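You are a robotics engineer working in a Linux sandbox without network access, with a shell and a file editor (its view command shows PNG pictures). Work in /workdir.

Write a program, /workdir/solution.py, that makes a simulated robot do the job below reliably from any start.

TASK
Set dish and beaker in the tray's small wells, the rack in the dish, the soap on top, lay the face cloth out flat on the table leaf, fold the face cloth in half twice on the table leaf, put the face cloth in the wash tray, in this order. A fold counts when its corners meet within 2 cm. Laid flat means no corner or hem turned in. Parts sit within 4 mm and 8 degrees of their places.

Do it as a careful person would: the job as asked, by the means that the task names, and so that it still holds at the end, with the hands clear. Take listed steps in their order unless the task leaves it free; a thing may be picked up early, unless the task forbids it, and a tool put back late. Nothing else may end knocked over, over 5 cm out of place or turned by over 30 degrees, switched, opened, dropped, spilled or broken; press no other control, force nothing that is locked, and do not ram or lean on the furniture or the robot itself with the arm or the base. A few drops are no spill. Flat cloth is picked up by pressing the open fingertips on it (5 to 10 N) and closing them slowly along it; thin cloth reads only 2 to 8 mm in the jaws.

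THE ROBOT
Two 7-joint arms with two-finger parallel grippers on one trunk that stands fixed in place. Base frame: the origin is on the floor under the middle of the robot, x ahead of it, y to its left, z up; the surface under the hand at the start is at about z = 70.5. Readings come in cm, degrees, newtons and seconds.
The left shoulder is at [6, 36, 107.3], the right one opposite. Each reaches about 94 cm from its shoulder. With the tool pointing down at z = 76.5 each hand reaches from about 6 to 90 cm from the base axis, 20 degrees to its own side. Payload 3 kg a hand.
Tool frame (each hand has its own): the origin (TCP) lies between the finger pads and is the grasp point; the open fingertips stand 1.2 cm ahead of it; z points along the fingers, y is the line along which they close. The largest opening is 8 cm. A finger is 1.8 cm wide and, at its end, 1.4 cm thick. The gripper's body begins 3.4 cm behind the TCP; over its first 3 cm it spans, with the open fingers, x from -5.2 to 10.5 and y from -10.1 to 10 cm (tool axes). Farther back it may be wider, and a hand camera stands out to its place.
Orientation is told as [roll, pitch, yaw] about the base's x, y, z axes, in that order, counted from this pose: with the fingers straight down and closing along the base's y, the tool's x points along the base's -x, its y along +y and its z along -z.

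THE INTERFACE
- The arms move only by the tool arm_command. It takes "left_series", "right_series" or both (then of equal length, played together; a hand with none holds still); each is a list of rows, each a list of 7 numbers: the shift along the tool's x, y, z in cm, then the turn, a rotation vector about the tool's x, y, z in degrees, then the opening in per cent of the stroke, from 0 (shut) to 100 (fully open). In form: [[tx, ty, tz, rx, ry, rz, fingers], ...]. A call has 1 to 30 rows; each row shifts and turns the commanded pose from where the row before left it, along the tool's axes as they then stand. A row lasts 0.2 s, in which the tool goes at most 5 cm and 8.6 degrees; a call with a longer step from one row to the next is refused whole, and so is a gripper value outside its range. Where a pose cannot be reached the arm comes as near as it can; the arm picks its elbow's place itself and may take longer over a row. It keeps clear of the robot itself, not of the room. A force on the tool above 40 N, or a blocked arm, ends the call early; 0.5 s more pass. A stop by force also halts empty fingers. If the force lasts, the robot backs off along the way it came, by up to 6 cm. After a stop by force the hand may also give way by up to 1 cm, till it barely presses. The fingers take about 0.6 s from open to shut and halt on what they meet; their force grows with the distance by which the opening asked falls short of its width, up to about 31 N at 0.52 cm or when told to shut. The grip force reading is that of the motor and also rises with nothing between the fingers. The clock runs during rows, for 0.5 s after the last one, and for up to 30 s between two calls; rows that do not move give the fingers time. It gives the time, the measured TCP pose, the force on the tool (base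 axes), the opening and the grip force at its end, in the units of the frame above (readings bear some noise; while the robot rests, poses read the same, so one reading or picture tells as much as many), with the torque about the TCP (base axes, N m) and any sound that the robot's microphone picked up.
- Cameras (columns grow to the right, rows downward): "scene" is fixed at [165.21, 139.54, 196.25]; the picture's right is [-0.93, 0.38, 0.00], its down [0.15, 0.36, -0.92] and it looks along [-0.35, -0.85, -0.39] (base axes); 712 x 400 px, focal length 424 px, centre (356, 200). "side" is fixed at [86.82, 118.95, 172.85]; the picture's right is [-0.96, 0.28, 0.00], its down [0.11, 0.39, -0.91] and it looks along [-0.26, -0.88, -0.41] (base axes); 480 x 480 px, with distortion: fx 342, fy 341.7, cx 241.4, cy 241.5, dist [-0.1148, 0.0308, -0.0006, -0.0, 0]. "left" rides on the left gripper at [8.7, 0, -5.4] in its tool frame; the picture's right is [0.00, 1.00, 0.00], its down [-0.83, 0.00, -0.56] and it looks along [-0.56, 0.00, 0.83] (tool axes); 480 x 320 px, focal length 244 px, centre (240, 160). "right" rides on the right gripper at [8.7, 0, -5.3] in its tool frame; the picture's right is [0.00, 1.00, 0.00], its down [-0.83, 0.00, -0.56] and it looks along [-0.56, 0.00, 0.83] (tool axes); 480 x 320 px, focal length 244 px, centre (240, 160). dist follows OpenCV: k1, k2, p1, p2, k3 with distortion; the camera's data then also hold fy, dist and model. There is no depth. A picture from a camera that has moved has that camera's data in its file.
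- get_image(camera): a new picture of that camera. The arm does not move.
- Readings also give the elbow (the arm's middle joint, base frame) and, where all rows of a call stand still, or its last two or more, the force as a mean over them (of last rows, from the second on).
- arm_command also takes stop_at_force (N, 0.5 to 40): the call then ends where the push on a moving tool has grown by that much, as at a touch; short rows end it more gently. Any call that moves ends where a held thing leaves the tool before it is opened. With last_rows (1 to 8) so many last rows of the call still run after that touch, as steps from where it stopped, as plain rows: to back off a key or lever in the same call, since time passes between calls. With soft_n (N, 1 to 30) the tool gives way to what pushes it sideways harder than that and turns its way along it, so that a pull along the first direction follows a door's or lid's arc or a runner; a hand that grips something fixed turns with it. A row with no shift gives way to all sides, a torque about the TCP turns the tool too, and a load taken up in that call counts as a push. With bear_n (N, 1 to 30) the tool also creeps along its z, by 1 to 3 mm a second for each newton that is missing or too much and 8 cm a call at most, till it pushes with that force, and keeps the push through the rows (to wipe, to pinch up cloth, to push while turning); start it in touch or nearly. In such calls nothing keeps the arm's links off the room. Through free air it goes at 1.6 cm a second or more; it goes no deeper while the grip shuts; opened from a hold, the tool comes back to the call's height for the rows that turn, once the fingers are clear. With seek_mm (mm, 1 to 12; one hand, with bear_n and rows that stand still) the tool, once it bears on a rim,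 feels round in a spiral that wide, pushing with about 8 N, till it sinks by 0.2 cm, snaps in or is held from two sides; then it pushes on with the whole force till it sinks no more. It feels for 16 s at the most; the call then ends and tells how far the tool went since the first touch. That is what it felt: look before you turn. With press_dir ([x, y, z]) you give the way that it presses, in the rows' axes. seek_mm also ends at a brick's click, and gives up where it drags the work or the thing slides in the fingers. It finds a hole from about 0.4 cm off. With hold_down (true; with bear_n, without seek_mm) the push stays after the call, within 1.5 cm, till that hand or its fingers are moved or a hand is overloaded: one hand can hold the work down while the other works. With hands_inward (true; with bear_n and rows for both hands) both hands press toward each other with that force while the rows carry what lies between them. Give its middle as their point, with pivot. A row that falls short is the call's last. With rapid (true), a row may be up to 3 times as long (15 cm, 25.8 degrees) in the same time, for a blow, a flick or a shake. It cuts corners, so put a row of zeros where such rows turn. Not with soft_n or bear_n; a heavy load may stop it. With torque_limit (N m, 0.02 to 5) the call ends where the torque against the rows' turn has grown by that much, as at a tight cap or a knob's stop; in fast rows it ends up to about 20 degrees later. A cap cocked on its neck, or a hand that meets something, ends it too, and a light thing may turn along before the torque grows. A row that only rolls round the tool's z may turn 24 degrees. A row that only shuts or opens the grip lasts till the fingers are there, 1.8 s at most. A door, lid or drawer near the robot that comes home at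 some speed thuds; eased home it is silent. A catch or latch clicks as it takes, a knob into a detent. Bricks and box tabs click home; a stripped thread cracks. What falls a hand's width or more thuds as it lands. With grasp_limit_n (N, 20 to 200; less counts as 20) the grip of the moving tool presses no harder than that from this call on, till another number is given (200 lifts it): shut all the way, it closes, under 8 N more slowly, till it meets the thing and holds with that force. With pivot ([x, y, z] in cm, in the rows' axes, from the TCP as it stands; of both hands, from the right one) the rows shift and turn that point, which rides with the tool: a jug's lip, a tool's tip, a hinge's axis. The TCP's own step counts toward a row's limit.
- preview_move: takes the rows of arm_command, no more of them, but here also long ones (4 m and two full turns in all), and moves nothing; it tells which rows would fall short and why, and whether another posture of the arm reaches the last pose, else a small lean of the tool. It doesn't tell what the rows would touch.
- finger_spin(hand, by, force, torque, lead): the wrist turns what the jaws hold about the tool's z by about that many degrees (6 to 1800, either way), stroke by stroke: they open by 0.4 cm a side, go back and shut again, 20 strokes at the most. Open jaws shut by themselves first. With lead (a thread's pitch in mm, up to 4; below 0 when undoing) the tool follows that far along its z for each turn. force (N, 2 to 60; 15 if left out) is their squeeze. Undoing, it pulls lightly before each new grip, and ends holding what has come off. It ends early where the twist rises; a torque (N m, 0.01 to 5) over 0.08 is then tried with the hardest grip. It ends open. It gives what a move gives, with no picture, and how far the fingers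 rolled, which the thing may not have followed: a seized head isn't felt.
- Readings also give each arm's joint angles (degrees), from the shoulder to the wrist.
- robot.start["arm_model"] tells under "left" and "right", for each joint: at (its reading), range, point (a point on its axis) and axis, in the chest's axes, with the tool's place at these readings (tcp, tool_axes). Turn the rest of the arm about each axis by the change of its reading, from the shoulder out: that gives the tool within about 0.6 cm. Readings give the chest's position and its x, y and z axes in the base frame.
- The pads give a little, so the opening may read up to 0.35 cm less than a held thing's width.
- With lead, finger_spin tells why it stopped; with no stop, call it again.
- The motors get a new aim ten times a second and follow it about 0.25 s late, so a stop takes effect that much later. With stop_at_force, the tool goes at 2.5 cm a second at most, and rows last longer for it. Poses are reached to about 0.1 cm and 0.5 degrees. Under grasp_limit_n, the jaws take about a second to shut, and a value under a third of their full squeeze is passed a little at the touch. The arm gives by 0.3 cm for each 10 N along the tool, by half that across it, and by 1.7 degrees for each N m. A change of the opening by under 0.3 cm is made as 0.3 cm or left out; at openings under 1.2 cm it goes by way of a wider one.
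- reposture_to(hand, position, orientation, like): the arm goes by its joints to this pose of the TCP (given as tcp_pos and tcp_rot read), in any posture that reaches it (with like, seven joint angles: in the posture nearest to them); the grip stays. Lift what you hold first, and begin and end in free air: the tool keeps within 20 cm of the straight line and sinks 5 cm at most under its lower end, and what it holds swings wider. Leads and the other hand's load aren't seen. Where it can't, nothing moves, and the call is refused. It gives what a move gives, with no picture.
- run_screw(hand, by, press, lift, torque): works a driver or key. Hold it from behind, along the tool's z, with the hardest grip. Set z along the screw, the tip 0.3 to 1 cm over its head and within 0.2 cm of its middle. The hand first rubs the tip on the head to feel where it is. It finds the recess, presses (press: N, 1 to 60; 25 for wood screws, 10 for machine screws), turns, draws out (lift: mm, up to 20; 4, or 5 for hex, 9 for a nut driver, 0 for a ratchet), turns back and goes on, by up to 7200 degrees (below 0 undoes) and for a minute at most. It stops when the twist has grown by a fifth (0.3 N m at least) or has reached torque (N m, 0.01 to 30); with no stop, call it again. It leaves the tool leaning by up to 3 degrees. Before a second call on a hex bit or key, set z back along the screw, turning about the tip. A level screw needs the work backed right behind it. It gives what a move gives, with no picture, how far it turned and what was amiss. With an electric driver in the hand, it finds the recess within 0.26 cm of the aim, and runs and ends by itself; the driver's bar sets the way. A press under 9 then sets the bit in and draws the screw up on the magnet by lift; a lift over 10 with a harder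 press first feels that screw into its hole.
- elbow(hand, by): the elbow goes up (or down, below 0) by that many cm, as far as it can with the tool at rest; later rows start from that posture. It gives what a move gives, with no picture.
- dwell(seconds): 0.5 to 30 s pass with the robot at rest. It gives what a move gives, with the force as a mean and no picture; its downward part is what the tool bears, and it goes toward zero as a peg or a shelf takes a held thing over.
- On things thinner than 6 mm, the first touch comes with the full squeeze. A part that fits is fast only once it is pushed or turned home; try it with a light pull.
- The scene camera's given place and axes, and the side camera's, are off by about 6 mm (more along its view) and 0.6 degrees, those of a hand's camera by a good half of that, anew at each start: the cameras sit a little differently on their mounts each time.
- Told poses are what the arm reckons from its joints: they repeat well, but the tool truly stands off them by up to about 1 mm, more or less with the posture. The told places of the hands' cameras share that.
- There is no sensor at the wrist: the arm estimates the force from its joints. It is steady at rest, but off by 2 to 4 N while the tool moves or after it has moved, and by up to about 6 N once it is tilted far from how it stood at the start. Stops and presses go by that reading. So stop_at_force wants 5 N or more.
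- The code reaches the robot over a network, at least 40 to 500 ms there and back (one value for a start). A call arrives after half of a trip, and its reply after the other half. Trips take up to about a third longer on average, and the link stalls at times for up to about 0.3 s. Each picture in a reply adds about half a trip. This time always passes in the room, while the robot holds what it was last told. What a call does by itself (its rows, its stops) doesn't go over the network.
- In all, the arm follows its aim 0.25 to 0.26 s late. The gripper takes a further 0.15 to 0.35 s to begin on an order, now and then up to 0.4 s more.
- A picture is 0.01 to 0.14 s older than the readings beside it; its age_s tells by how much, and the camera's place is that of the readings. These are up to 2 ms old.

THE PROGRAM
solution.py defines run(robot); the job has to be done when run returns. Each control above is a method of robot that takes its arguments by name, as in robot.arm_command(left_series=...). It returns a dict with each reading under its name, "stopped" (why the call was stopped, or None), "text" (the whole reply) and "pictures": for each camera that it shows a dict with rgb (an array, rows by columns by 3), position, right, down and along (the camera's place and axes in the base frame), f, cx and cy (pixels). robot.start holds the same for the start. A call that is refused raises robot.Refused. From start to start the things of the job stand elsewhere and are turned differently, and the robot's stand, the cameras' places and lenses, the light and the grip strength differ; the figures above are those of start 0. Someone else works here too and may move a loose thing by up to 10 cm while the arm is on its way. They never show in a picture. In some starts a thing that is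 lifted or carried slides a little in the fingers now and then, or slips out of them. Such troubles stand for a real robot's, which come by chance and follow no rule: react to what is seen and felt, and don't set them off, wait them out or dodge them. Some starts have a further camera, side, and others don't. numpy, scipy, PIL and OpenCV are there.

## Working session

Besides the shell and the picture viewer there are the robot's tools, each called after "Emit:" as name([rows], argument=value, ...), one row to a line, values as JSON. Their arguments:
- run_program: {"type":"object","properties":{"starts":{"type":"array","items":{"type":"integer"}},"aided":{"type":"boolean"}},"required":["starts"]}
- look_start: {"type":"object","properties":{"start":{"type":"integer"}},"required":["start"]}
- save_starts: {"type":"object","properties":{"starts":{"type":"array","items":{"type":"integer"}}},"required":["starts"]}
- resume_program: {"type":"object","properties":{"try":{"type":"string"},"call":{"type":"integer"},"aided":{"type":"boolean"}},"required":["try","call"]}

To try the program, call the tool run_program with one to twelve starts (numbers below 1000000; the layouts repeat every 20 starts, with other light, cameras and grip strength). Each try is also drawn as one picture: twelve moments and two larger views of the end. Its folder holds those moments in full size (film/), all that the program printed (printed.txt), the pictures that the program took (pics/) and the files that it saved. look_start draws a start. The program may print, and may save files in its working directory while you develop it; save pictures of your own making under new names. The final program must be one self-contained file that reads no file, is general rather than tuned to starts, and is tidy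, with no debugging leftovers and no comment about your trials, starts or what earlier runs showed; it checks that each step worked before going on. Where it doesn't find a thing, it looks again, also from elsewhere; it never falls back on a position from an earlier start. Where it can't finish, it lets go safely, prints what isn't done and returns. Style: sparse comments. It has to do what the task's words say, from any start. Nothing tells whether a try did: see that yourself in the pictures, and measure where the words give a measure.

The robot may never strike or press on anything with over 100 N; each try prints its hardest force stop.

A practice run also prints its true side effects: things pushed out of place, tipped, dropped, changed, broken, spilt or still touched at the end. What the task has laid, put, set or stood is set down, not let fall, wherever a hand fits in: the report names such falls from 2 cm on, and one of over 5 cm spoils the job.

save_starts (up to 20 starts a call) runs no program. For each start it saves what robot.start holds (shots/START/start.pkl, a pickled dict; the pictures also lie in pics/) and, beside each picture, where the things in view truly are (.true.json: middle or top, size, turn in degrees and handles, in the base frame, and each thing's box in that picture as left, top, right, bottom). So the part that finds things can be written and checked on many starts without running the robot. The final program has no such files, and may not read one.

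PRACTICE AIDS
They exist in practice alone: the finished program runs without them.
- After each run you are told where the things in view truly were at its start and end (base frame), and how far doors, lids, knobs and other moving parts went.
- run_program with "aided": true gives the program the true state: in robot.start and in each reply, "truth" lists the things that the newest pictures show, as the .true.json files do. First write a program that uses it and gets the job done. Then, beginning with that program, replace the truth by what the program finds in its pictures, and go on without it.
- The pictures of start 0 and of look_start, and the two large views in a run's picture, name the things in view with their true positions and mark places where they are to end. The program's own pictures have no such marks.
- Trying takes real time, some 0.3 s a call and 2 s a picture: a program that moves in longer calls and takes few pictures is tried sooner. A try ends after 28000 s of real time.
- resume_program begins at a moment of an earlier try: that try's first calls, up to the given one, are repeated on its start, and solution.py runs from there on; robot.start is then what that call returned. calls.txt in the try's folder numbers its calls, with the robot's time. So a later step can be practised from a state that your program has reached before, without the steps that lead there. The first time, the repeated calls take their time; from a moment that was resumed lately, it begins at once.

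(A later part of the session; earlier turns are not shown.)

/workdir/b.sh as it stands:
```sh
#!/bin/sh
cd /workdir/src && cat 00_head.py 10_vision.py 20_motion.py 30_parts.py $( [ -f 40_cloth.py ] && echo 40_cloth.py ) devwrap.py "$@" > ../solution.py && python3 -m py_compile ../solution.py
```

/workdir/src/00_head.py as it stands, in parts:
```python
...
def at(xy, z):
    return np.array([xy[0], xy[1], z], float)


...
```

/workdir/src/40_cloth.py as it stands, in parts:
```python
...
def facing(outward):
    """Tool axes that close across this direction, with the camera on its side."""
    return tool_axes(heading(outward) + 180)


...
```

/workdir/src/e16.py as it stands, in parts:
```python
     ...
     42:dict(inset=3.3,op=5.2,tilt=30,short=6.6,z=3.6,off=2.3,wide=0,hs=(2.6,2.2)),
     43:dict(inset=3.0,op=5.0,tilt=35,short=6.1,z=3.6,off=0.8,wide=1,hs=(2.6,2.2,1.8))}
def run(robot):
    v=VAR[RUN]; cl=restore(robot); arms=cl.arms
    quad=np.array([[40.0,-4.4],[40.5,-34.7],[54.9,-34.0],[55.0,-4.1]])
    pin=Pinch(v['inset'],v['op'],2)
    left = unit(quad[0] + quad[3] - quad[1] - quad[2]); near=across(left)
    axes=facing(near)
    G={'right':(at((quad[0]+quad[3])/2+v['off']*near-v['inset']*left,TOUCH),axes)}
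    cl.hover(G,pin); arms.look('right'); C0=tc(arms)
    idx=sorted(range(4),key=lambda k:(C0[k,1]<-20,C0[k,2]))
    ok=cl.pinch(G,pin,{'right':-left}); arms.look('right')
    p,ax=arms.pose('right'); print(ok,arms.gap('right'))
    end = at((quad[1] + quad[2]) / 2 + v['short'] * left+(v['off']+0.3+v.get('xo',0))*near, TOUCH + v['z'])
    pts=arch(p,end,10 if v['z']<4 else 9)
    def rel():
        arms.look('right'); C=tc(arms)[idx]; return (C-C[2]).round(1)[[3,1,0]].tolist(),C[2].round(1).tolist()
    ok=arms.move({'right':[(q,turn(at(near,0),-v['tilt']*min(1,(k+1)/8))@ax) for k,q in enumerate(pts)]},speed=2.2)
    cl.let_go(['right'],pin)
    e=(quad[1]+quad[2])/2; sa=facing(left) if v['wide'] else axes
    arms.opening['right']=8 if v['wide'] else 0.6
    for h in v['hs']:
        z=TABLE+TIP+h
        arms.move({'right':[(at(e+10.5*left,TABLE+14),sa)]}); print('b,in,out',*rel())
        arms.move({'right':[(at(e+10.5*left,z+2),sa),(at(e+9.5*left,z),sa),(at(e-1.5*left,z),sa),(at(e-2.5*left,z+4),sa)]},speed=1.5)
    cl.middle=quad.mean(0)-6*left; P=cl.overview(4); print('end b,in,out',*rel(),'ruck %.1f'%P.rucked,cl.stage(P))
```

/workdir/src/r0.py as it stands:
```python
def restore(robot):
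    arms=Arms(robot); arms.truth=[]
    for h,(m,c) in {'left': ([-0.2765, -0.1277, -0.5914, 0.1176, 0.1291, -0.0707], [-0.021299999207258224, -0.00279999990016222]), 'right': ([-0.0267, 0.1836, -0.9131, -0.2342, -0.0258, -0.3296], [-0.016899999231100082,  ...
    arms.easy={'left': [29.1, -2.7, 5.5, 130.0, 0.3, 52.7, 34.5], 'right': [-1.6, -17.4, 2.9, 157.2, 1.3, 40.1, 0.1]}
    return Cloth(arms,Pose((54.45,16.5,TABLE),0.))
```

View /workdir/runs/042_start24/film.png

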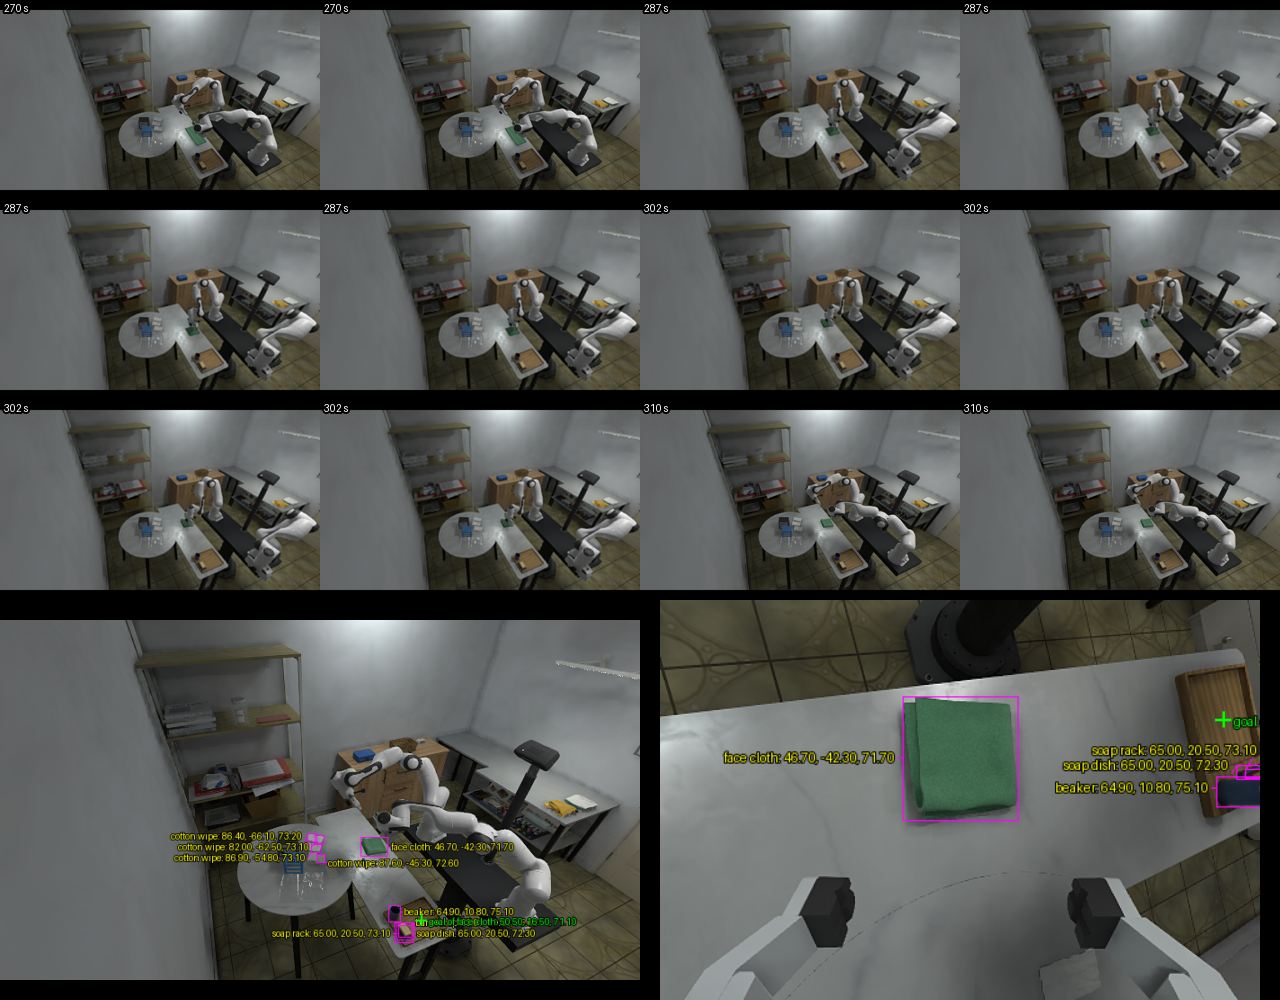

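View /workdir/v/a.png

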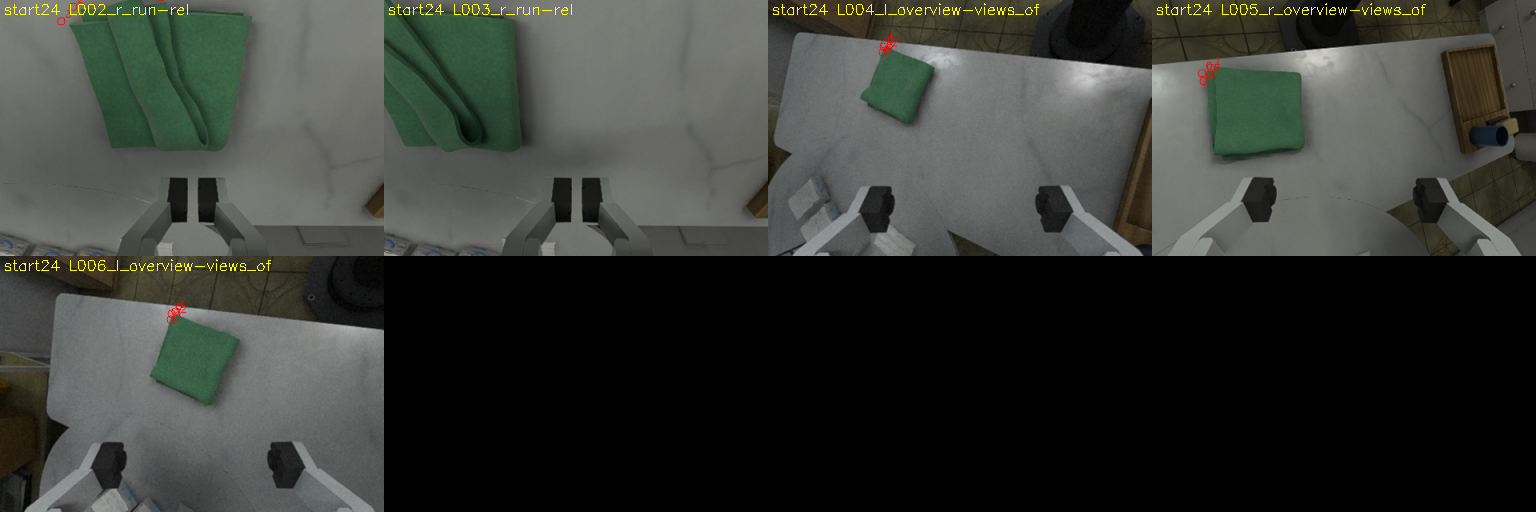

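```bash
cd /workdir; python3 f2.py 039 | sort -k6,6 | cut -c1-150; cat f1.py | head -20; python3 f1.py 027 039 | cut -c1-170 | head -70
```

```text
35 n124 L[-0.5,-0.9] R[0.3,-0.5] z0.9 fin0.2 g0.68/0.65 lag[6.3,22.4] in[0.7,-0.2] out[-3.7,22.4,-0.3] r20.5 a305 N
27 n203 L[-0.4,-1.1] R[0.0,-0.7] z0.9 fin0.3 g0.83/0.75 lag[3.9,22.8] in[1.3,0.4] out[-3.1,22.9,-0.1] r27.0 a310 N
27 n47 L[-0.7,-0.6] R[0.0,-0.5] z1.2 fin0.3 g1.01/1.02 lag[5.2,6.3] in[-0.1,-0.8] out[0.2,0.5,3.0] r25.4 a224 N
29 n100 L[-0.4,-0.5] R[0.5,-0.7] z0.9 fin0.3 g0.90/0.82 lag[4.7,6.3] in[-0.1,-1.0] out[-0.1,0.3,1.7] r0.0 a228 2
32 n103 L[-0.3,-0.4] R[0.2,-0.7] z0.8 fin0.3 g0.92/0.91 lag[4.8,6.0] in[-0.2,-0.8] out[0.4,6.4,2.5] r26.3 a221 N
36 n147 L[-1.5,-1.2] R[0.4,-0.6] z1.1 fin0.3 g0.76/0.55 lag[4.2,23.2] in[1.3,0.6] out[-4.1,23.2,0.0] r34.4 a319 N
38 n112 L[-1.7,-0.9] R[0.1,-1.4] z0.9 fin0.3 g0.94/0.81 lag[4.7,5.6] in[0.2,-1.5] out[1.5,-0.1,1.8] r1.1 a236 2
26 n108 L[0.0,-0.5] R[1.0,-0.7] z1.1 fin0.4 g0.81/0.77 lag[4.6,6.1] in[0.4,-1.2] out[0.1,0.0,1.7] r0.0 a233 2
27 n86 L[-0.4,-0.3] R[0.3,-1.1] z1.1 fin0.4 g0.91/0.86 lag[4.4,5.8] in[0.4,-1.6] out[0.6,-0.4,1.6] r0.0 a226 2
31 n120 L[-0.4,-0.9] R[0.2,-0.6] z0.7 fin0.4 g0.49/- lag[28.1,29.0] in[-0.4,28.0] out[-0.1,28.8,0.2] r0.0 a431 1
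32 n126 L[-0.3,-0.7] R[0.4,-1.3] z1.5 fin0.4 g0.99/0.88 lag[4.7,5.5] in[-0.3,-1.4] out[-0.3,-0.2,1.8] r0.3 a231 2
35 n59 L[-0.7,-0.5] R[-0.1,-0.5] z1.2 fin0.4 g0.78/0.74 lag[5.8,6.2] in[-1.5,-0.4] out[-1.1,0.8,2.1] r0.5 a235 2
36 n120 L[-0.8,-1.0] R[0.5,-0.5] z1.2 fin0.4 g0.74/0.44 lag[4.7,23.8] in[1.3,-0.4] out[-4.0,23.8,-0.1] r32.5 a315 N
38 n45 L[-0.7,-0.6] R[0.1,-0.5] z1.2 fin0.4 g1.07/1.07 lag[5.3,6.3] in[0.0,-0.8] out[0.2,0.3,1.9] r0.0 a227 2
38 n85 L[-0.6,-1.0] R[0.3,-0.6] z1.2 fin0.4 g0.77/0.43 lag[4.8,23.4] in[1.1,0.5] out[-2.7,23.4,0.0] r26.5 a309 N
44 n172 L[-0.2,-1.2] R[0.8,-0.7] z1.0 fin0.4 g0.74/0.63 lag[5.0,7.2] in[0.1,-0.1] out[0.0,2.2,4.1] r26.6 a228 N
44 n52 L[-1.2,-0.6] R[0.4,-1.0] z1.2 fin0.4 g0.86/0.77 lag[4.7,5.6] in[0.7,-1.5] out[1.7,0.0,2.5] r22.0 a228 N
26 n85 L[-0.6,-0.3] R[0.5,-0.7] z1.2 fin0.5 g0.85/0.42 lag[4.6,5.1] in[0.9,-1.4] out[0.7,2.4,3.7] r26.0 a227 N
27 n128 L[-0.3,-0.4] R[0.5,-1.2] z1.4 fin0.5 g0.91/0.77 lag[4.4,5.7] in[0.7,-1.8] out[0.9,3.2,4.0] r25.2 a223 N
27 n242 L[0.0,-0.6] R[0.6,-1.2] z1.7 fin0.5 g0.90/0.83 lag[4.4,5.9] in[0.4,-1.4] out[0.5,-0.1,1.8] r1.2 a231 2
31 n125 L[-0.3,-0.8] R[0.2,-0.6] z0.7 fin0.5 g0.65/0.46 lag[5.1,23.2] in[1.1,-0.9] out[-3.0,23.2,0.0] r27.9 a304 N
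31 n48 L[-1.1,-0.8] R[0.3,-0.7] z1.1 fin0.5 g0.81/0.73 lag[5.2,6.3] in[-0.6,-0.6] out[0.0,0.1,2.0] r0.0 a228 2
32 n51 L[-0.7,-0.9] R[0.2,-0.8] z1.3 fin0.5 g0.87/0.74 lag[4.8,6.0] in[-0.3,-1.0] out[0.1,-0.1,2.1] r0.0 a229 2
34 n115 L[0.0,-0.4] R[0.6,-1.2] z0.9 fin0.5 g0.84/0.69 lag[4.7,6.1] in[0.2,-2.0] out[0.0,-1.1,1.6] r0.0 a234 2
35 n249 L[0.0,-0.6] R[0.1,-0.4] z1.2 fin0.5 g0.90/0.9 lag[5.2,6.5] in[0.1,-0.8] out[-0.3,0.4,1.8] r0.5 a230 2
36 n188 L[-1.6,-0.9] R[-0.4,-1.3] z1.6 fin0.5 g0.83/0.69 lag[4.0,5.7] in[-0.1,-1.4] out[0.9,0.4,3.1] r27.0 a233 N
36 n49 L[-1.7,-0.6] R[-0.1,-1.0] z0.0 fin0.5 g0.90/0.85 lag[4.9,5.6] in[-0.4,-1.3] out[0.7,0.4,2.6] r30.1 a232 N
36 n91 L[-1.5,-1.5] R[0.2,-1.0] z1.0 fin0.5 g0.57/- lag[28.4,29.9] in[-1.1,27.6] out[0.3,29.2,0.1] r0.0 a439 1
37 n105 L[-1.2,-1.1] R[0.3,-0.7] z1.0 fin0.5 g0.76/0.67 lag[4.6,5.9] in[0.5,-1.1] out[1.3,-0.3,2.0] r0.1 a228 2
44 n109 L[-0.2,-0.3] R[-0.1,-0.7] z1.6 fin0.5 g0.86/0.7 lag[5.0,6.1] in[-0.8,0.2] out[-0.6,3.2,3.4] r24.5 a215 N
31 n117 L[-0.5,-0.9] R[0.2,-0.6] z0.8 fin0.6 g0.54/- lag[28.9,29.8] in[-0.5,28.1] out[-0.1,29.0,0.2] r0.0 a433 1
31 n174 L[-1.6,-1.2] R[0.4,-1.0] z0.9 fin0.6 g0.62/- lag[28.5,29.7] in[-1.0,27.8] out[0.4,29.0,-0.6] r0.0 a433 1
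31 n179 L[-1.4,-1.2] R[0.5,-1.1] z0.9 fin0.6 g0.81/0.49 lag[5.3,23.0] in[1.0,-0.3] out[-3.7,23.0,0.3] r29.2 a312 N
31 n206 L[0.1,-0.5] R[0.4,-1.0] z2.0 fin0.6 g0.81/0.73 lag[5.1,6.0] in[0.6,-1.4] out[0.4,0.0,1.8] r0.9 a230 2
34 n88 L[-0.2,-0.2] R[0.7,-1.1] z1.3 fin0.6 g0.84/0.69 lag[4.3,5.8] in[0.5,-1.6] out[0.6,-0.3,1.9] r0.7 a229 2
35 n171 L[-0.5,-0.5] R[0.5,-1.0] z1.0 fin0.6 g0.84/0.78 lag[4.7,6.2] in[0.4,-2.1] out[1.2,2.1,4.1] r15.5 a216 N
36 n96 L[-1.4,-1.6] R[0.1,-1.0] z1.1 fin0.6 g0.74/0.44 lag[3.6,23.1] in[0.8,0.6] out[-3.6,23.3,0.0] r38.4 a323 N
37 n70 L[-1.0,-0.8] R[0.6,-1.2] z0.2 fin0.6 g0.88/0.88 lag[4.8,5.7] in[0.7,-1.6] out[1.4,-0.5,2.1] r16.9 a227 N
44 n167 L[0.1,-1.1] R[0.8,-0.7] z1.3 fin0.6 g0.50/- lag[28.7,29.8] in[0.2,27.6] out[0.4,28.8,0.0] r0.0 a432 1
26 n43 L[-0.8,-1.1] R[0.0,-0.6] z1.1 fin0.7 g0.87/0.88 lag[4.8,5.8] in[0.1,-1.2] out[0.5,-0.4,2.1] r0.0 a228 2
53 n107 L[-0.9,-0.7] R[0.2,-0.5] z0.8 fin0.7 g0.95/0.82 lag[4.5,6.0] in[0.2,-1.1] out[0.9,-0.3,1.9] r0.0 a227 2
import sys,glob,re,ast,numpy as np
for d in sorted(sum([glob.glob('runs/'+a+'*') for a in sys.argv[1:]],[])):
    L=open(d+'/log.txt').readlines()
    for i,l in enumerate(L):
        if l.startswith('## fold_once True'):
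            j=max(k for k in range(i) if L[k].startswith('## overview')); c0=np.array(ast.literal_eval(L[j].split('TRUE')[1].strip())[0])
            quad=np.array(ast.literal_eval(re.search(r'area \d+ (\[\[.*?\]\])',L[j]).group(1)))
            m=c0.mean(0); idx=sorted(range(4),key=lambda k:(np.degrees(np.arctan2(*(c0[k]-m)[1::-1]))-90)%360); c0=c0[idx,:2]
            g=[k for k in range(j,i) if 'pinch-grip' in L[k]][-1]; H=np.array([ast.literal_eval(x) for x in re.findall(r"\('[lr]', (\[.*?\])",L[g])])[:,:2]
            E=np.array(ast.literal_eval([L[k] for k in range(j,i) if L[k].startswith('## carry')][0][14:]))[:,:2]
            k=min(k for k in range(i,len(L)) if L[k].startswith('## overview')); c1=np.array(ast.literal_eval(L[k].split('TRUE')[1].strip())[0])[idx,:2]
            r=lambda a:np.round(a,1).tolist()
            print(d[5:].replace('start',''),'quaderr',r((quad-c0).ravel()),'grip-corner',r((H-c0[:1:-1]).ravel()),'end-near',r((E-c0[:2]).ravel()),'nearmoved',r((c1-c0)[:2].ravel()),'res',r((c1[:1:-1]-c1[:2]).ravel()))
027_20 quaderr [-0.4, 0.1, 0.0, -0.2, -0.4, 0.4, -0.4, 0.0] grip-corner [-3.1, -1.7, -3.0, 1.5] end-near [3.9, -2.3, 4.4, 1.5] nearmoved [0.0, 0.0, -0.1, 0.0] res [-0.4, 
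027_21 quaderr [0.5, -0.2, 0.7, 0.3, 0.3, 0.0, 0.1, 0.1] grip-corner [-3.3, -1.5, -3.1, 1.9] end-near [4.8, -1.4, 4.9, 1.0] nearmoved [-0.1, 0.1, 0.0, -0.2] res [0.2, -0.
027_21 quaderr [0.5, 0.1, 0.7, 0.5, 0.1, -0.1, 0.3, 0.2] grip-corner [-3.3, -1.6, -3.2, 1.9] end-near [4.9, -1.3, 5.0, 1.3] nearmoved [0.4, 0.3, -0.1, 0.0] res [-0.5, -0.
027_22 quaderr [0.4, 0.0, 0.8, 0.5, 0.3, 0.1, 0.2, 0.2] grip-corner [-3.3, -1.8, -3.0, 1.7] end-near [4.8, -1.2, 5.0, 1.2] nearmoved [-0.1, 0.1, 0.0, 0.0] res [0.2, 0.3, 
027_23 quaderr [-0.2, -0.1, 0.0, 0.1, -0.5, -0.1, -0.7, -0.2] grip-corner [-2.9, -1.8, -3.1, 1.6] end-near [4.1, -2.6, 4.3, 2.3] nearmoved [0.0, 0.0, 0.1, 0.0] res [0.2, 
027_24 quaderr [0.5, -0.2, 0.5, 0.3, 0.3, 0.1, 0.3, 0.1] grip-corner [-3.0, -1.8, -3.2, 1.7] end-near [4.8, -1.7, 4.9, 0.6] nearmoved [0.2, 0.2, -0.3, 0.0] res [0.1, -0.5
027_25 quaderr [-0.3, 0.0, -0.1, 0.0, -0.5, 0.1, -0.4, -0.1] grip-corner [-3.2, -1.6, -3.1, 1.9] end-near [4.0, -2.3, 4.1, 2.0] nearmoved [0.0, 0.0, -0.1, 0.1] res [-0.4,
027_28 quaderr [-0.1, 0.1, -0.2, 0.2, -0.6, 0.3, -0.5, -0.1] grip-corner [-3.2, -1.6, -3.1, 1.8] end-near [4.1, -2.5, 4.2, 1.8] nearmoved [0.3, 0.1, -0.3, 0.1] res [-0.2,
027_30 quaderr [-0.2, 0.1, -0.2, 0.0, -0.6, 0.3, -0.8, 0.2] grip-corner [-2.9, -1.6, -3.1, 1.5] end-near [4.2, -2.3, 4.1, 1.8] nearmoved [0.0, 0.0, 0.0, 0.0] res [0.0, -0
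027_33 quaderr [-0.4, 0.0, -0.4, 0.1, -0.7, 0.2, -0.7, -0.1] grip-corner [-3.2, -1.7, -3.4, 1.7] end-near [3.8, -2.4, 4.0, 1.8] nearmoved [0.1, 0.1, -0.2, 0.1] res [-0.3,
027_39 quaderr [-0.4, 0.1, 0.0, -0.2, -0.6, 0.1, -0.4, 0.1] grip-corner [-3.2, -1.6, -2.9, 2.1] end-near [3.8, -2.5, 4.3, 1.8] nearmoved [0.1, 0.1, -0.1, 0.0] res [-0.8, 
039_26 quaderr [-0.3, 0.0, 0.1, -0.1, -0.6, 0.1, -0.3, 0.1] grip-corner [-3.2, -1.7, -3.0, 1.9] end-near [4.2, -2.8, 4.3, 1.5] nearmoved [-0.1, 0.0, 0.0, 0.0] res [-0.8, 
039_26 quaderr [0.4, -0.1, 0.7, 0.2, 0.3, -0.2, 0.4, 0.0] grip-corner [-3.1, -1.6, -3.1, 1.6] end-near [4.2, -1.6, 3.9, 0.7] nearmoved [0.1, 0.1, -0.4, -0.1] res [-0.6, -
039_26 quaderr [0.4, 0.1, 0.9, 0.2, 0.2, -0.2, 0.3, 0.2] grip-corner [-3.0, -1.7, -3.0, 1.6] end-near [4.3, -1.7, 4.3, 0.6] nearmoved [0.3, 0.2, -0.1, -0.2] res [0.0, -0.
039_27 quaderr [-0.3, -0.1, 0.0, 0.0, -0.7, 0.1, -0.6, -0.4] grip-corner [-3.2, -1.9, -3.3, 1.9] end-near [4.2, -2.7, 4.2, 1.8] nearmoved [-0.1, -0.1, 0.0, 0.0] res [-0.7
039_27 quaderr [0.4, -0.1, 0.8, 0.1, 0.1, 0.0, 0.2, 0.0] grip-corner [-3.3, -1.5, -3.1, 2.1] end-near [4.2, -1.9, 4.3, 0.4] nearmoved [0.1, 0.1, 0.0, -0.1] res [-0.4, -0.
039_27 quaderr [0.7, -0.4, 0.9, 0.1, 0.3, -0.1, 0.4, 0.0] grip-corner [-3.2, -1.7, -3.1, 1.8] end-near [4.2, -2.0, 4.4, 0.4] nearmoved [0.0, 0.1, 0.0, -0.2] res [-0.3, -0
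039_27 quaderr [-0.2, 0.1, -0.1, 0.1, -0.7, 0.2, -0.7, -0.1] grip-corner [-3.1, -1.6, -3.1, 1.9] end-near [4.6, -2.8, 4.1, 1.6] nearmoved [0.1, 0.1, -0.1, 0.0] res [-0.4,
039_27 quaderr [0.6, -0.5, 0.7, 0.1, 0.3, 0.0, 0.2, -0.1] grip-corner [-3.1, -1.7, -3.2, 1.7] end-near [3.9, -1.9, 4.6, 0.4] nearmoved [0.0, 0.1, 0.0, -0.2] res [0.0, -0.
039_29 quaderr [-0.3, 0.0, 0.0, -0.1, -0.6, 0.2, -0.5, -0.1] grip-corner [-3.3, -1.8, -3.1, 1.8] end-near [4.2, -3.1, 4.2, 1.2] nearmoved [0.2, 0.1, -0.1, 0.1] res [-1.3,
039_29 quaderr [0.3, -0.2, 0.5, 0.3, 0.1, -0.2, 0.3, -0.1] grip-corner [-3.1, -1.8, -3.2, 1.7] end-near [4.0, -1.6, 3.8, 1.0] nearmoved [0.0, 0.2, -0.2, -0.1] res [-0.4, 
039_31 quaderr [-0.3, 0.0, 0.1, 0.0, -0.2, 0.2, -0.3, -0.2] grip-corner [-3.1, -1.7, -2.9, 1.8] end-near [3.9, -2.6, 4.4, 1.5] nearmoved [-0.1, 0.0, -0.1, 0.0] res [-1.1,
039_31 quaderr [-0.2, 0.1, -0.1, 0.0, -0.5, -0.1, -0.7, -0.2] grip-corner [-3.0, -2.1, -3.4, 1.7] end-near [4.2, -2.9, 4.2, 1.8] nearmoved [-0.1, 0.0, 0.0, 0.0] res [-0.5
039_31 quaderr [-0.2, -0.2, -0.2, -0.2, -0.7, 0.4, -0.7, 0.2] grip-corner [-3.1, -1.7, -3.0, 1.6] end-near [4.4, -3.2, 4.3, 0.8] nearmoved [0.0, 0.0, -0.1, -0.1] res [-1.
039_31 quaderr [0.7, -0.2, 0.7, 0.3, 0.5, 0.0, 0.3, 0.0] grip-corner [-2.9, -1.9, -3.3, 1.6] end-near [4.1, -1.9, 4.3, 0.5] nearmoved [-0.1, 0.1, 0.1, -0.2] res [0.1, -0.
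039_32 quaderr [-0.4, 0.1, 0.0, 0.1, -0.5, 0.2, -0.3, 0.1] grip-corner [-3.0, -1.6, -3.0, 1.7] end-near [4.1, -2.7, 4.3, 1.2] nearmoved [0.0, 0.0, 0.0, 0.0] res [-0.7, -0
039_32 quaderr [0.3, 0.1, 0.8, 0.3, 0.1, -0.1, 0.3, 0.3] grip-corner [-3.1, -1.5, -3.2, 1.4] end-near [4.3, -1.6, 4.1, 0.5] nearmoved [0.2, 0.1, -0.1, -0.3] res [-0.3, -0
039_32 quaderr [0.5, -0.2, 0.4, -0.3, 0.2, -0.1, 0.2, 0.1] grip-corner [-3.1, -1.6, -3.2, 1.5] end-near [3.7, -1.7, 4.3, 0.0] nearmoved [-0.2, 0.1, 0.2, -0.3] res [-0.3, 
039_34 quaderr [0.8, -0.2, 0.8, 0.3, 0.2, 0.2, 0.5, 0.1] grip-corner [-3.1, -1.7, -3.1, 1.7] end-near [4.3, -1.8, 4.3, 0.4] nearmoved [-0.1, 0.1, -0.1, -0.1] res [-0.2, -
039_34 quaderr [0.6, -0.3, 0.7, 0.2, 0.2, 0.0, 0.2, 0.0] grip-corner [-3.3, -1.6, -3.2, 1.8] end-near [4.0, -1.8, 4.4, 0.4] nearmoved [-0.1, 0.0, 0.0, -0.1] res [0.0, -0.
039_35 quaderr [-0.4, 0.1, 0.0, -0.1, -0.5, 0.0, -0.6, -0.3] grip-corner [-3.1, -1.7, -2.9, 1.8] end-near [4.1, -2.6, 4.6, 1.6] nearmoved [-0.2, 0.0, 0.0, 0.0] res [-0.7,
039_35 quaderr [-0.1, 0.2, -0.2, 0.1, -0.6, 0.2, -0.7, 0.0] grip-corner [-3.2, -1.6, -3.1, 1.9] end-near [4.4, -2.6, 4.3, 1.9] nearmoved [0.0, 0.0, -0.1, 0.0] res [-0.5, 
039_35 quaderr [0.8, -0.3, 0.7, 0.1, 0.2, -0.1, 0.2, 0.0] grip-corner [-3.1, -1.8, -3.0, 1.8] end-near [4.3, -1.9, 4.6, 0.6] nearmoved [0.0, 0.2, 0.0, -0.2] res [-0.5, -0
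039_35 quaderr [-0.3, -0.1, -0.4, 0.0, -0.4, -0.1, -0.7, -0.4] grip-corner [-3.0, -1.9, -3.2, 1.7] end-near [4.0, -2.6, 4.2, 1.8] nearmoved [-0.1, 0.0, 0.0, 0.0] res [0.0
039_36 quaderr [0.1, -0.2, 0.5, 0.3, 0.1, -0.1, 0.1, 0.1] grip-corner [-3.4, -1.6, -3.2, 1.7] end-near [3.9, -1.7, 3.8, 1.0] nearmoved [0.0, 0.1, 0.0, 0.0] res [-1.7, -0.
039_36 quaderr [-0.4, 0.1, -0.2, 0.0, -0.9, 0.4, -0.6, 0.0] grip-corner [-3.4, -1.7, -3.2, 2.0] end-near [4.5, -2.8, 4.1, 1.7] nearmoved [0.2, 0.1, -0.1, 0.1] res [-1.5, 
039_36 quaderr [-0.3, 0.0, -0.2, 0.0, -0.5, 0.2, -0.7, -0.2] grip-corner [-3.3, -1.8, -3.2, 1.9] end-near [4.0, -2.8, 4.3, 1.8] nearmoved [-0.1, 0.0, 0.0, 0.0] res [-0.8,
039_36 quaderr [-0.3, 0.2, -0.2, 0.0, -0.6, 0.4, -0.7, -0.1] grip-corner [-3.2, -1.5, -3.1, 1.9] end-near [4.3, -2.7, 4.4, 1.6] nearmoved [-0.1, 0.0, 0.0, 0.0] res [-1.5,
039_36 quaderr [0.1, -0.3, 0.6, 0.1, 0.1, 0.0, 0.1, 0.2] grip-corner [-3.2, -1.6, -3.4, 1.9] end-near [3.9, -2.2, 4.0, 0.6] nearmoved [0.2, 0.0, -0.1, -0.1] res [-1.6, -0
039_37 quaderr [-0.4, -0.1, 0.2, -0.2, -0.2, 0.2, -0.3, -0.1] grip-corner [-3.4, -1.8, -3.0, 2.1] end-near [3.9, -2.8, 4.2, 1.6] nearmoved [0.0, 0.1, -0.1, 0.1] res [-1.1
039_37 quaderr [0.7, -0.5, 0.7, 0.0, 0.5, 0.0, 0.2, 0.3] grip-corner [-3.2, -1.7, -3.1, 1.7] end-near [3.9, -2.5, 4.6, 0.3] nearmoved [-0.1, 0.0, 0.1, -0.3] res [-1.0, -0
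039_37 quaderr [-0.2, -0.2, 0.0, -0.1, -0.6, 0.2, -0.7, -0.1] grip-corner [-3.2, -1.6, -3.0, 1.5] end-near [4.3, -2.8, 4.5, 1.3] nearmoved [-0.1, 0.0, 0.0, -0.1] res [-1.
039_38 quaderr [-0.3, -0.1, -0.1, -0.2, -0.2, -0.1, -0.5, -0.3] grip-corner [-3.2, -1.8, -3.1, 1.7] end-near [4.1, -2.6, 4.2, 1.6] nearmoved [0.0, 0.0, -0.1, 0.0] res [-0
039_38 quaderr [-0.2, -0.1, -0.1, 0.1, -0.4, 0.2, -0.7, -0.3] grip-corner [-2.9, -1.9, -3.2, 1.7] end-near [4.2, -2.9, 4.2, 1.6] nearmoved [0.0, 0.0, -0.1, 0.0] res [-0.6
039_38 quaderr [0.8, -0.4, 0.7, -0.1, 0.5, -0.1, 0.2, 0.0] grip-corner [-3.1, -1.7, -3.0, 1.4] end-near [4.6, -1.9, 4.0, 0.0] nearmoved [0.1, 0.3, -0.2, -0.1] res [-1.7, 
039_44 quaderr [0.5, -0.1, 0.8, 0.3, 0.3, 0.0, 0.4, 0.1] grip-corner [-3.1, -2.0, -3.2, 1.4] end-near [4.4, -1.9, 3.9, 0.3] nearmoved [0.4, 0.3, -0.2, -0.2] res [-1.2, -0
039_44 quaderr [0.2, -0.3, 0.6, 0.0, 0.5, 0.0, 0.5, -0.2] grip-corner [-3.0, -1.8, -3.2, 1.5] end-near [3.5, -1.9, 4.2, 0.4] nearmoved [-0.1, 0.0, 0.2, -0.5] res [-0.2, -
039_44 quaderr [-0.3, 0.1, -0.3, -0.1, -0.6, 0.3, -0.6, 0.0] grip-corner [-3.0, -1.6, -3.1, 1.6] end-near [4.5, -2.9, 4.0, 1.5] nearmoved [0.2, 0.1, -0.3, 0.1] res [0.1, 
039_53 quaderr [0.6, -0.4, 0.4, 0.0, 0.2, -0.2, 0.3, 0.2] grip-corner [-3.0, -1.7, -3.2, 1.4] end-near [4.1, -2.0, 4.3, 0.1] nearmoved [0.1, 0.1, -0.1, -0.1] res [-0.1, -
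039_53 quaderr [-0.2, 0.1, -0.2, 0.0, -0.5, 0.0, -0.4, -0.1] grip-corner [-3.0, -1.6, -3.1, 1.8] end-near [3.8, -2.4, 4.4, 1.4] nearmoved [-0.1, 0.0, 0.0, -0.1] res [-0.9
```

```bash
cd /workdir; grep -h "end b" runs/029*/printed.txt runs/032*/printed.txt runs/036*/printed.txt runs/038*/printed.txt; python3 - <<'E'
s=open('src/e16.py').read()
s=s.replace("43:dict(inset=3.0,op=5.0,tilt=35,short=6.1,z=3.6,off=0.8,wide=1,hs=(2.6,2.2,1.8))","43:dict(inset=3.3,op=5.2,tilt=30,short=6.6,z=3.6,off=2.3,wide=1,hs=(2.5,2.5)),\n 44:dict(inset=2.65,op=4.2,tilt=45,short=5.0,z=4.4,off=0,wide=1,hs=(2.5,))")
s=s.replace("sa=facing(left) if","sa=facing(-left) if")
s=s.replace("(at(e-1.5*left,z),sa),(at(e-2.5*left,z+4),sa)]},speed=1.5)","(at(e+7*left,z),sa),(at(e+4*left,z+2),sa),(at(e+1*left,z+4.5),sa)]},speed=2.5)")
open('src/e16.py','w').write(s)
E
./b.sh r0.py clog.py e16.py
```

```text
end b,in,out [[1.1, -0.9, 0.5], [1.1, -0.9, 1.1], [0.5, 0.7, 2.2]] ruck 0.7 2
end b,in,out [[1.1, -1.0, 0.6], [0.2, -0.5, 1.2], [-0.2, 0.9, 2.2]] ruck 0.2 2
end b,in,out [[1.1, -0.9, 0.6], [0.4, -0.9, 1.0], [0.0, 0.5, 2.2]] ruck 0.0 2
end b,in,out [[1.0, -1.0, 0.6], [0.5, -0.9, 1.2], [0.0, 0.3, 2.0]] ruck 0.2 2
```

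Emit:
resume_program(try="027_start24", call=159, aided=true)

```text
start 24: the program ran to its end; ended at 305 s after 21 calls; force stops 0; side effects: none; picture: runs/043_start24/film.png
truly, at the start (base frame, cm): soap dish middle [69.0, -5.7, 71.7], turned -103.0 degrees; soap rack middle [66.1, -28.9, 71.3], turned 17.0 degrees; bar of soap middle [60.0, -15.1, 71.6], turned -104.0 degrees; beaker middle [56.9, 0.9, 74.5], turned -102.0 degrees; face cloth middle [45.9, -8.1, 72.9], its own corners [[41.3, 4.0, 70.8], [39.1, -6.8, 70.8], [49.2, -21.7, 70.8], [44.8, 1.6, 75.7]], 27% lying open; table leaf top [55.5, -29.5, 70.5], turned -90.0 degrees; wash tray top [50.5, 16.5, 71.1], turned -90.0 degrees; wash tray middle [54.5, 16.5, 71.5], turned -90.0 degrees
truly, at the end (base frame, cm): soap dish middle [65.0, 20.5, 72.3], turned -90.0 degrees; soap rack middle [65.0, 20.5, 73.1], turned 90.0 degrees; bar of soap middle [65.0, 20.6, 75.0], turned -90.0 degrees; beaker middle [64.9, 10.8, 75.1], turned -108.0 degrees; face cloth middle [46.9, -29.2, 71.7], its own corners [[38.7, -35.9, 71.7], [38.5, -34.4, 72.8], [38.8, -35.0, 70.8], [39.7, -35.9, 71.3]], 27% lying open; table leaf top [55.5, -29.5, 70.5], turned -90.0 degrees; wash tray top [50.5, 16.5, 71.1], turned -90.0 degrees; wash tray middle [54.5, 16.5, 71.5], turned -90.0 degrees; cotton wipe middle [84.0, -33.3, 70.7], its own corners [[79.9, -38.3, 70.6], [86.4, -39.0, 70.8], [88.0, -28.3, 70.6], [81.5, -27.6, 70.7]], 100% lying open; cotton wipe middle [87.6, -45.3, 72.6], its own corners [[88.0, -49.6, 72.4], [91.3, -43.8, 72.4], [91.4, -43.5, 72.6], [88.2, -49.3, 72.7]], 57% lying open; cotton wipe middle [86.9, -54.8, 73.1], its own corners [[86.9, -59.1, 72.9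], [90.7, -53.7, 72.9], [90.9, -53.5, 73.2], [87.1, -58.9, 73.2]], 57% lying open; cotton wipe middle [82.0, -62.5, 73.1], its own corners [[81.8, -66.7, 72.9], [85.9, -61.5, 72.9], [86.0, -61.3, 73.4], [82.0, -66.5, 73.2]], 58% lying open; cotton wipe middle [86.6, -54.6, 72.6], its own corners [[86.6, -50.4, 72.6], [82.7, -55.7, 72.4], [82.6, -56.0, 72.7], [86.5, -50.6, 72.9]], 58% lying open; cotton wipe middle [81.7, -62.3, 72.6], its own corners [[81.8, -58.1, 72.5], [77.7, -63.2, 72.5], [77.6, -63.5, 72.8], [81.7, -58.3, 72.8]], 58% lying open; cotton wipe middle [86.9, -54.9, 72.0], its own corners [[86.9, -59.1, 71.8], [90.8, -53.8, 71.8], [90.9, -53.6, 72.1], [87.0, -58.9, 72.1]], 57% lying open
True 0.96
b,in,out [[1.0, -0.9, 1.0], [-0.9, 6.2, 3.6], [-0.5, 7.7, 2.4]] [39.8, -33.5, 70.8]
b,in,out [[0.9, -0.9, 0.5], [-0.1, -0.9, 0.9], [-0.3, 0.6, 2.0]] [38.8, -35.0, 70.8]
end b,in,out [[0.9, -0.9, 0.5], [-0.1, -0.9, 0.9], [-0.3, 0.6, 2.0]] [38.8, -35.0, 70.8] ruck 0.0 2
```

Emit:
resume_program(try="027_start24", call=159, aided=true)

```text
start 24: the program ran to its end; ended at 301 s after 18 calls; force stops 0; side effects: none; picture: runs/044_start24/film.png
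truly, at the start (base frame, cm): soap dish middle [69.0, -5.7, 71.7], turned -103.0 degrees; soap rack middle [66.1, -28.9, 71.3], turned 17.0 degrees; bar of soap middle [60.0, -15.1, 71.6], turned -104.0 degrees; beaker middle [56.9, 0.9, 74.5], turned -102.0 degrees; face cloth middle [45.9, -8.1, 72.9], its own corners [[41.3, 4.0, 70.8], [39.1, -6.8, 70.8], [49.2, -21.7, 70.8], [44.8, 1.6, 75.7]], 27% lying open; table leaf top [55.5, -29.5, 70.5], turned -90.0 degrees; wash tray top [50.5, 16.5, 71.1], turned -90.0 degrees; wash tray middle [54.5, 16.5, 71.5], turned -90.0 degrees
truly, at the end (base frame, cm): soap dish middle [65.0, 20.5, 72.3], turned -90.0 degrees; soap rack middle [65.0, 20.5, 73.1], turned 90.0 degrees; bar of soap middle [65.0, 20.6, 75.0], turned -90.0 degrees; beaker middle [64.9, 10.8, 75.1], turned -108.0 degrees; face cloth middle [47.5, -26.5, 71.7], its own corners [[40.6, -34.2, 72.0], [40.2, -32.6, 73.0], [39.8, -33.4, 70.8], [40.8, -34.4, 71.4]], 26% lying open; table leaf top [55.5, -29.5, 70.5], turned -90.0 degrees; wash tray top [50.5, 16.5, 71.1], turned -90.0 degrees; wash tray middle [54.5, 16.5, 71.5], turned -90.0 degrees; cotton wipe middle [84.0, -33.3, 70.7], its own corners [[79.9, -38.3, 70.6], [86.4, -39.0, 70.8], [88.0, -28.3, 70.6], [81.5, -27.6, 70.7]], 100% lying open; cotton wipe middle [87.6, -45.3, 72.6], its own corners [[88.0, -49.6, 72.4], [91.3, -43.8, 72.4], [91.4, -43.5, 72.6], [88.2, -49.3, 72.7]], 57% lying open; cotton wipe middle [86.9, -54.8, 73.1], its own corners [[86.9, -59.1, 72.9], [90.7, -53.7, 72.9], [90.9, -53.5, 73.2], [87.1, -58.9, 73.2]], 57% lying open; cotton wipe middle [82.0, -62.5, 73.1], its own corners [[81.8, -66.7, 72.9], [85.9, -61.5, 72.9], [86.0, -61.3, 73.4], [82.0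, -66.5, 73.2]], 58% lying open; cotton wipe middle [86.6, -54.6, 72.6], its own corners [[86.6, -50.4, 72.6], [82.7, -55.7, 72.4], [82.6, -56.0, 72.7], [86.5, -50.6, 72.9]], 58% lying open; cotton wipe middle [81.7, -62.3, 72.6], its own corners [[81.8, -58.1, 72.5], [77.7, -63.2, 72.5], [77.6, -63.5, 72.8], [81.7, -58.3, 72.8]], 58% lying open; cotton wipe middle [86.9, -54.9, 72.0], its own corners [[86.9, -59.1, 71.8], [90.8, -53.8, 71.8], [90.9, -53.6, 72.1], [87.0, -58.9, 72.1]], 57% lying open
True 0.83
b,in,out [[1.0, -1.0, 0.6], [0.8, -0.8, 1.2], [0.4, 0.8, 2.2]] [39.8, -33.4, 70.8]
end b,in,out [[1.0, -1.0, 0.6], [0.8, -0.8, 1.2], [0.4, 0.8, 2.2]] [39.8, -33.4, 70.8] ruck 1.6 2
```

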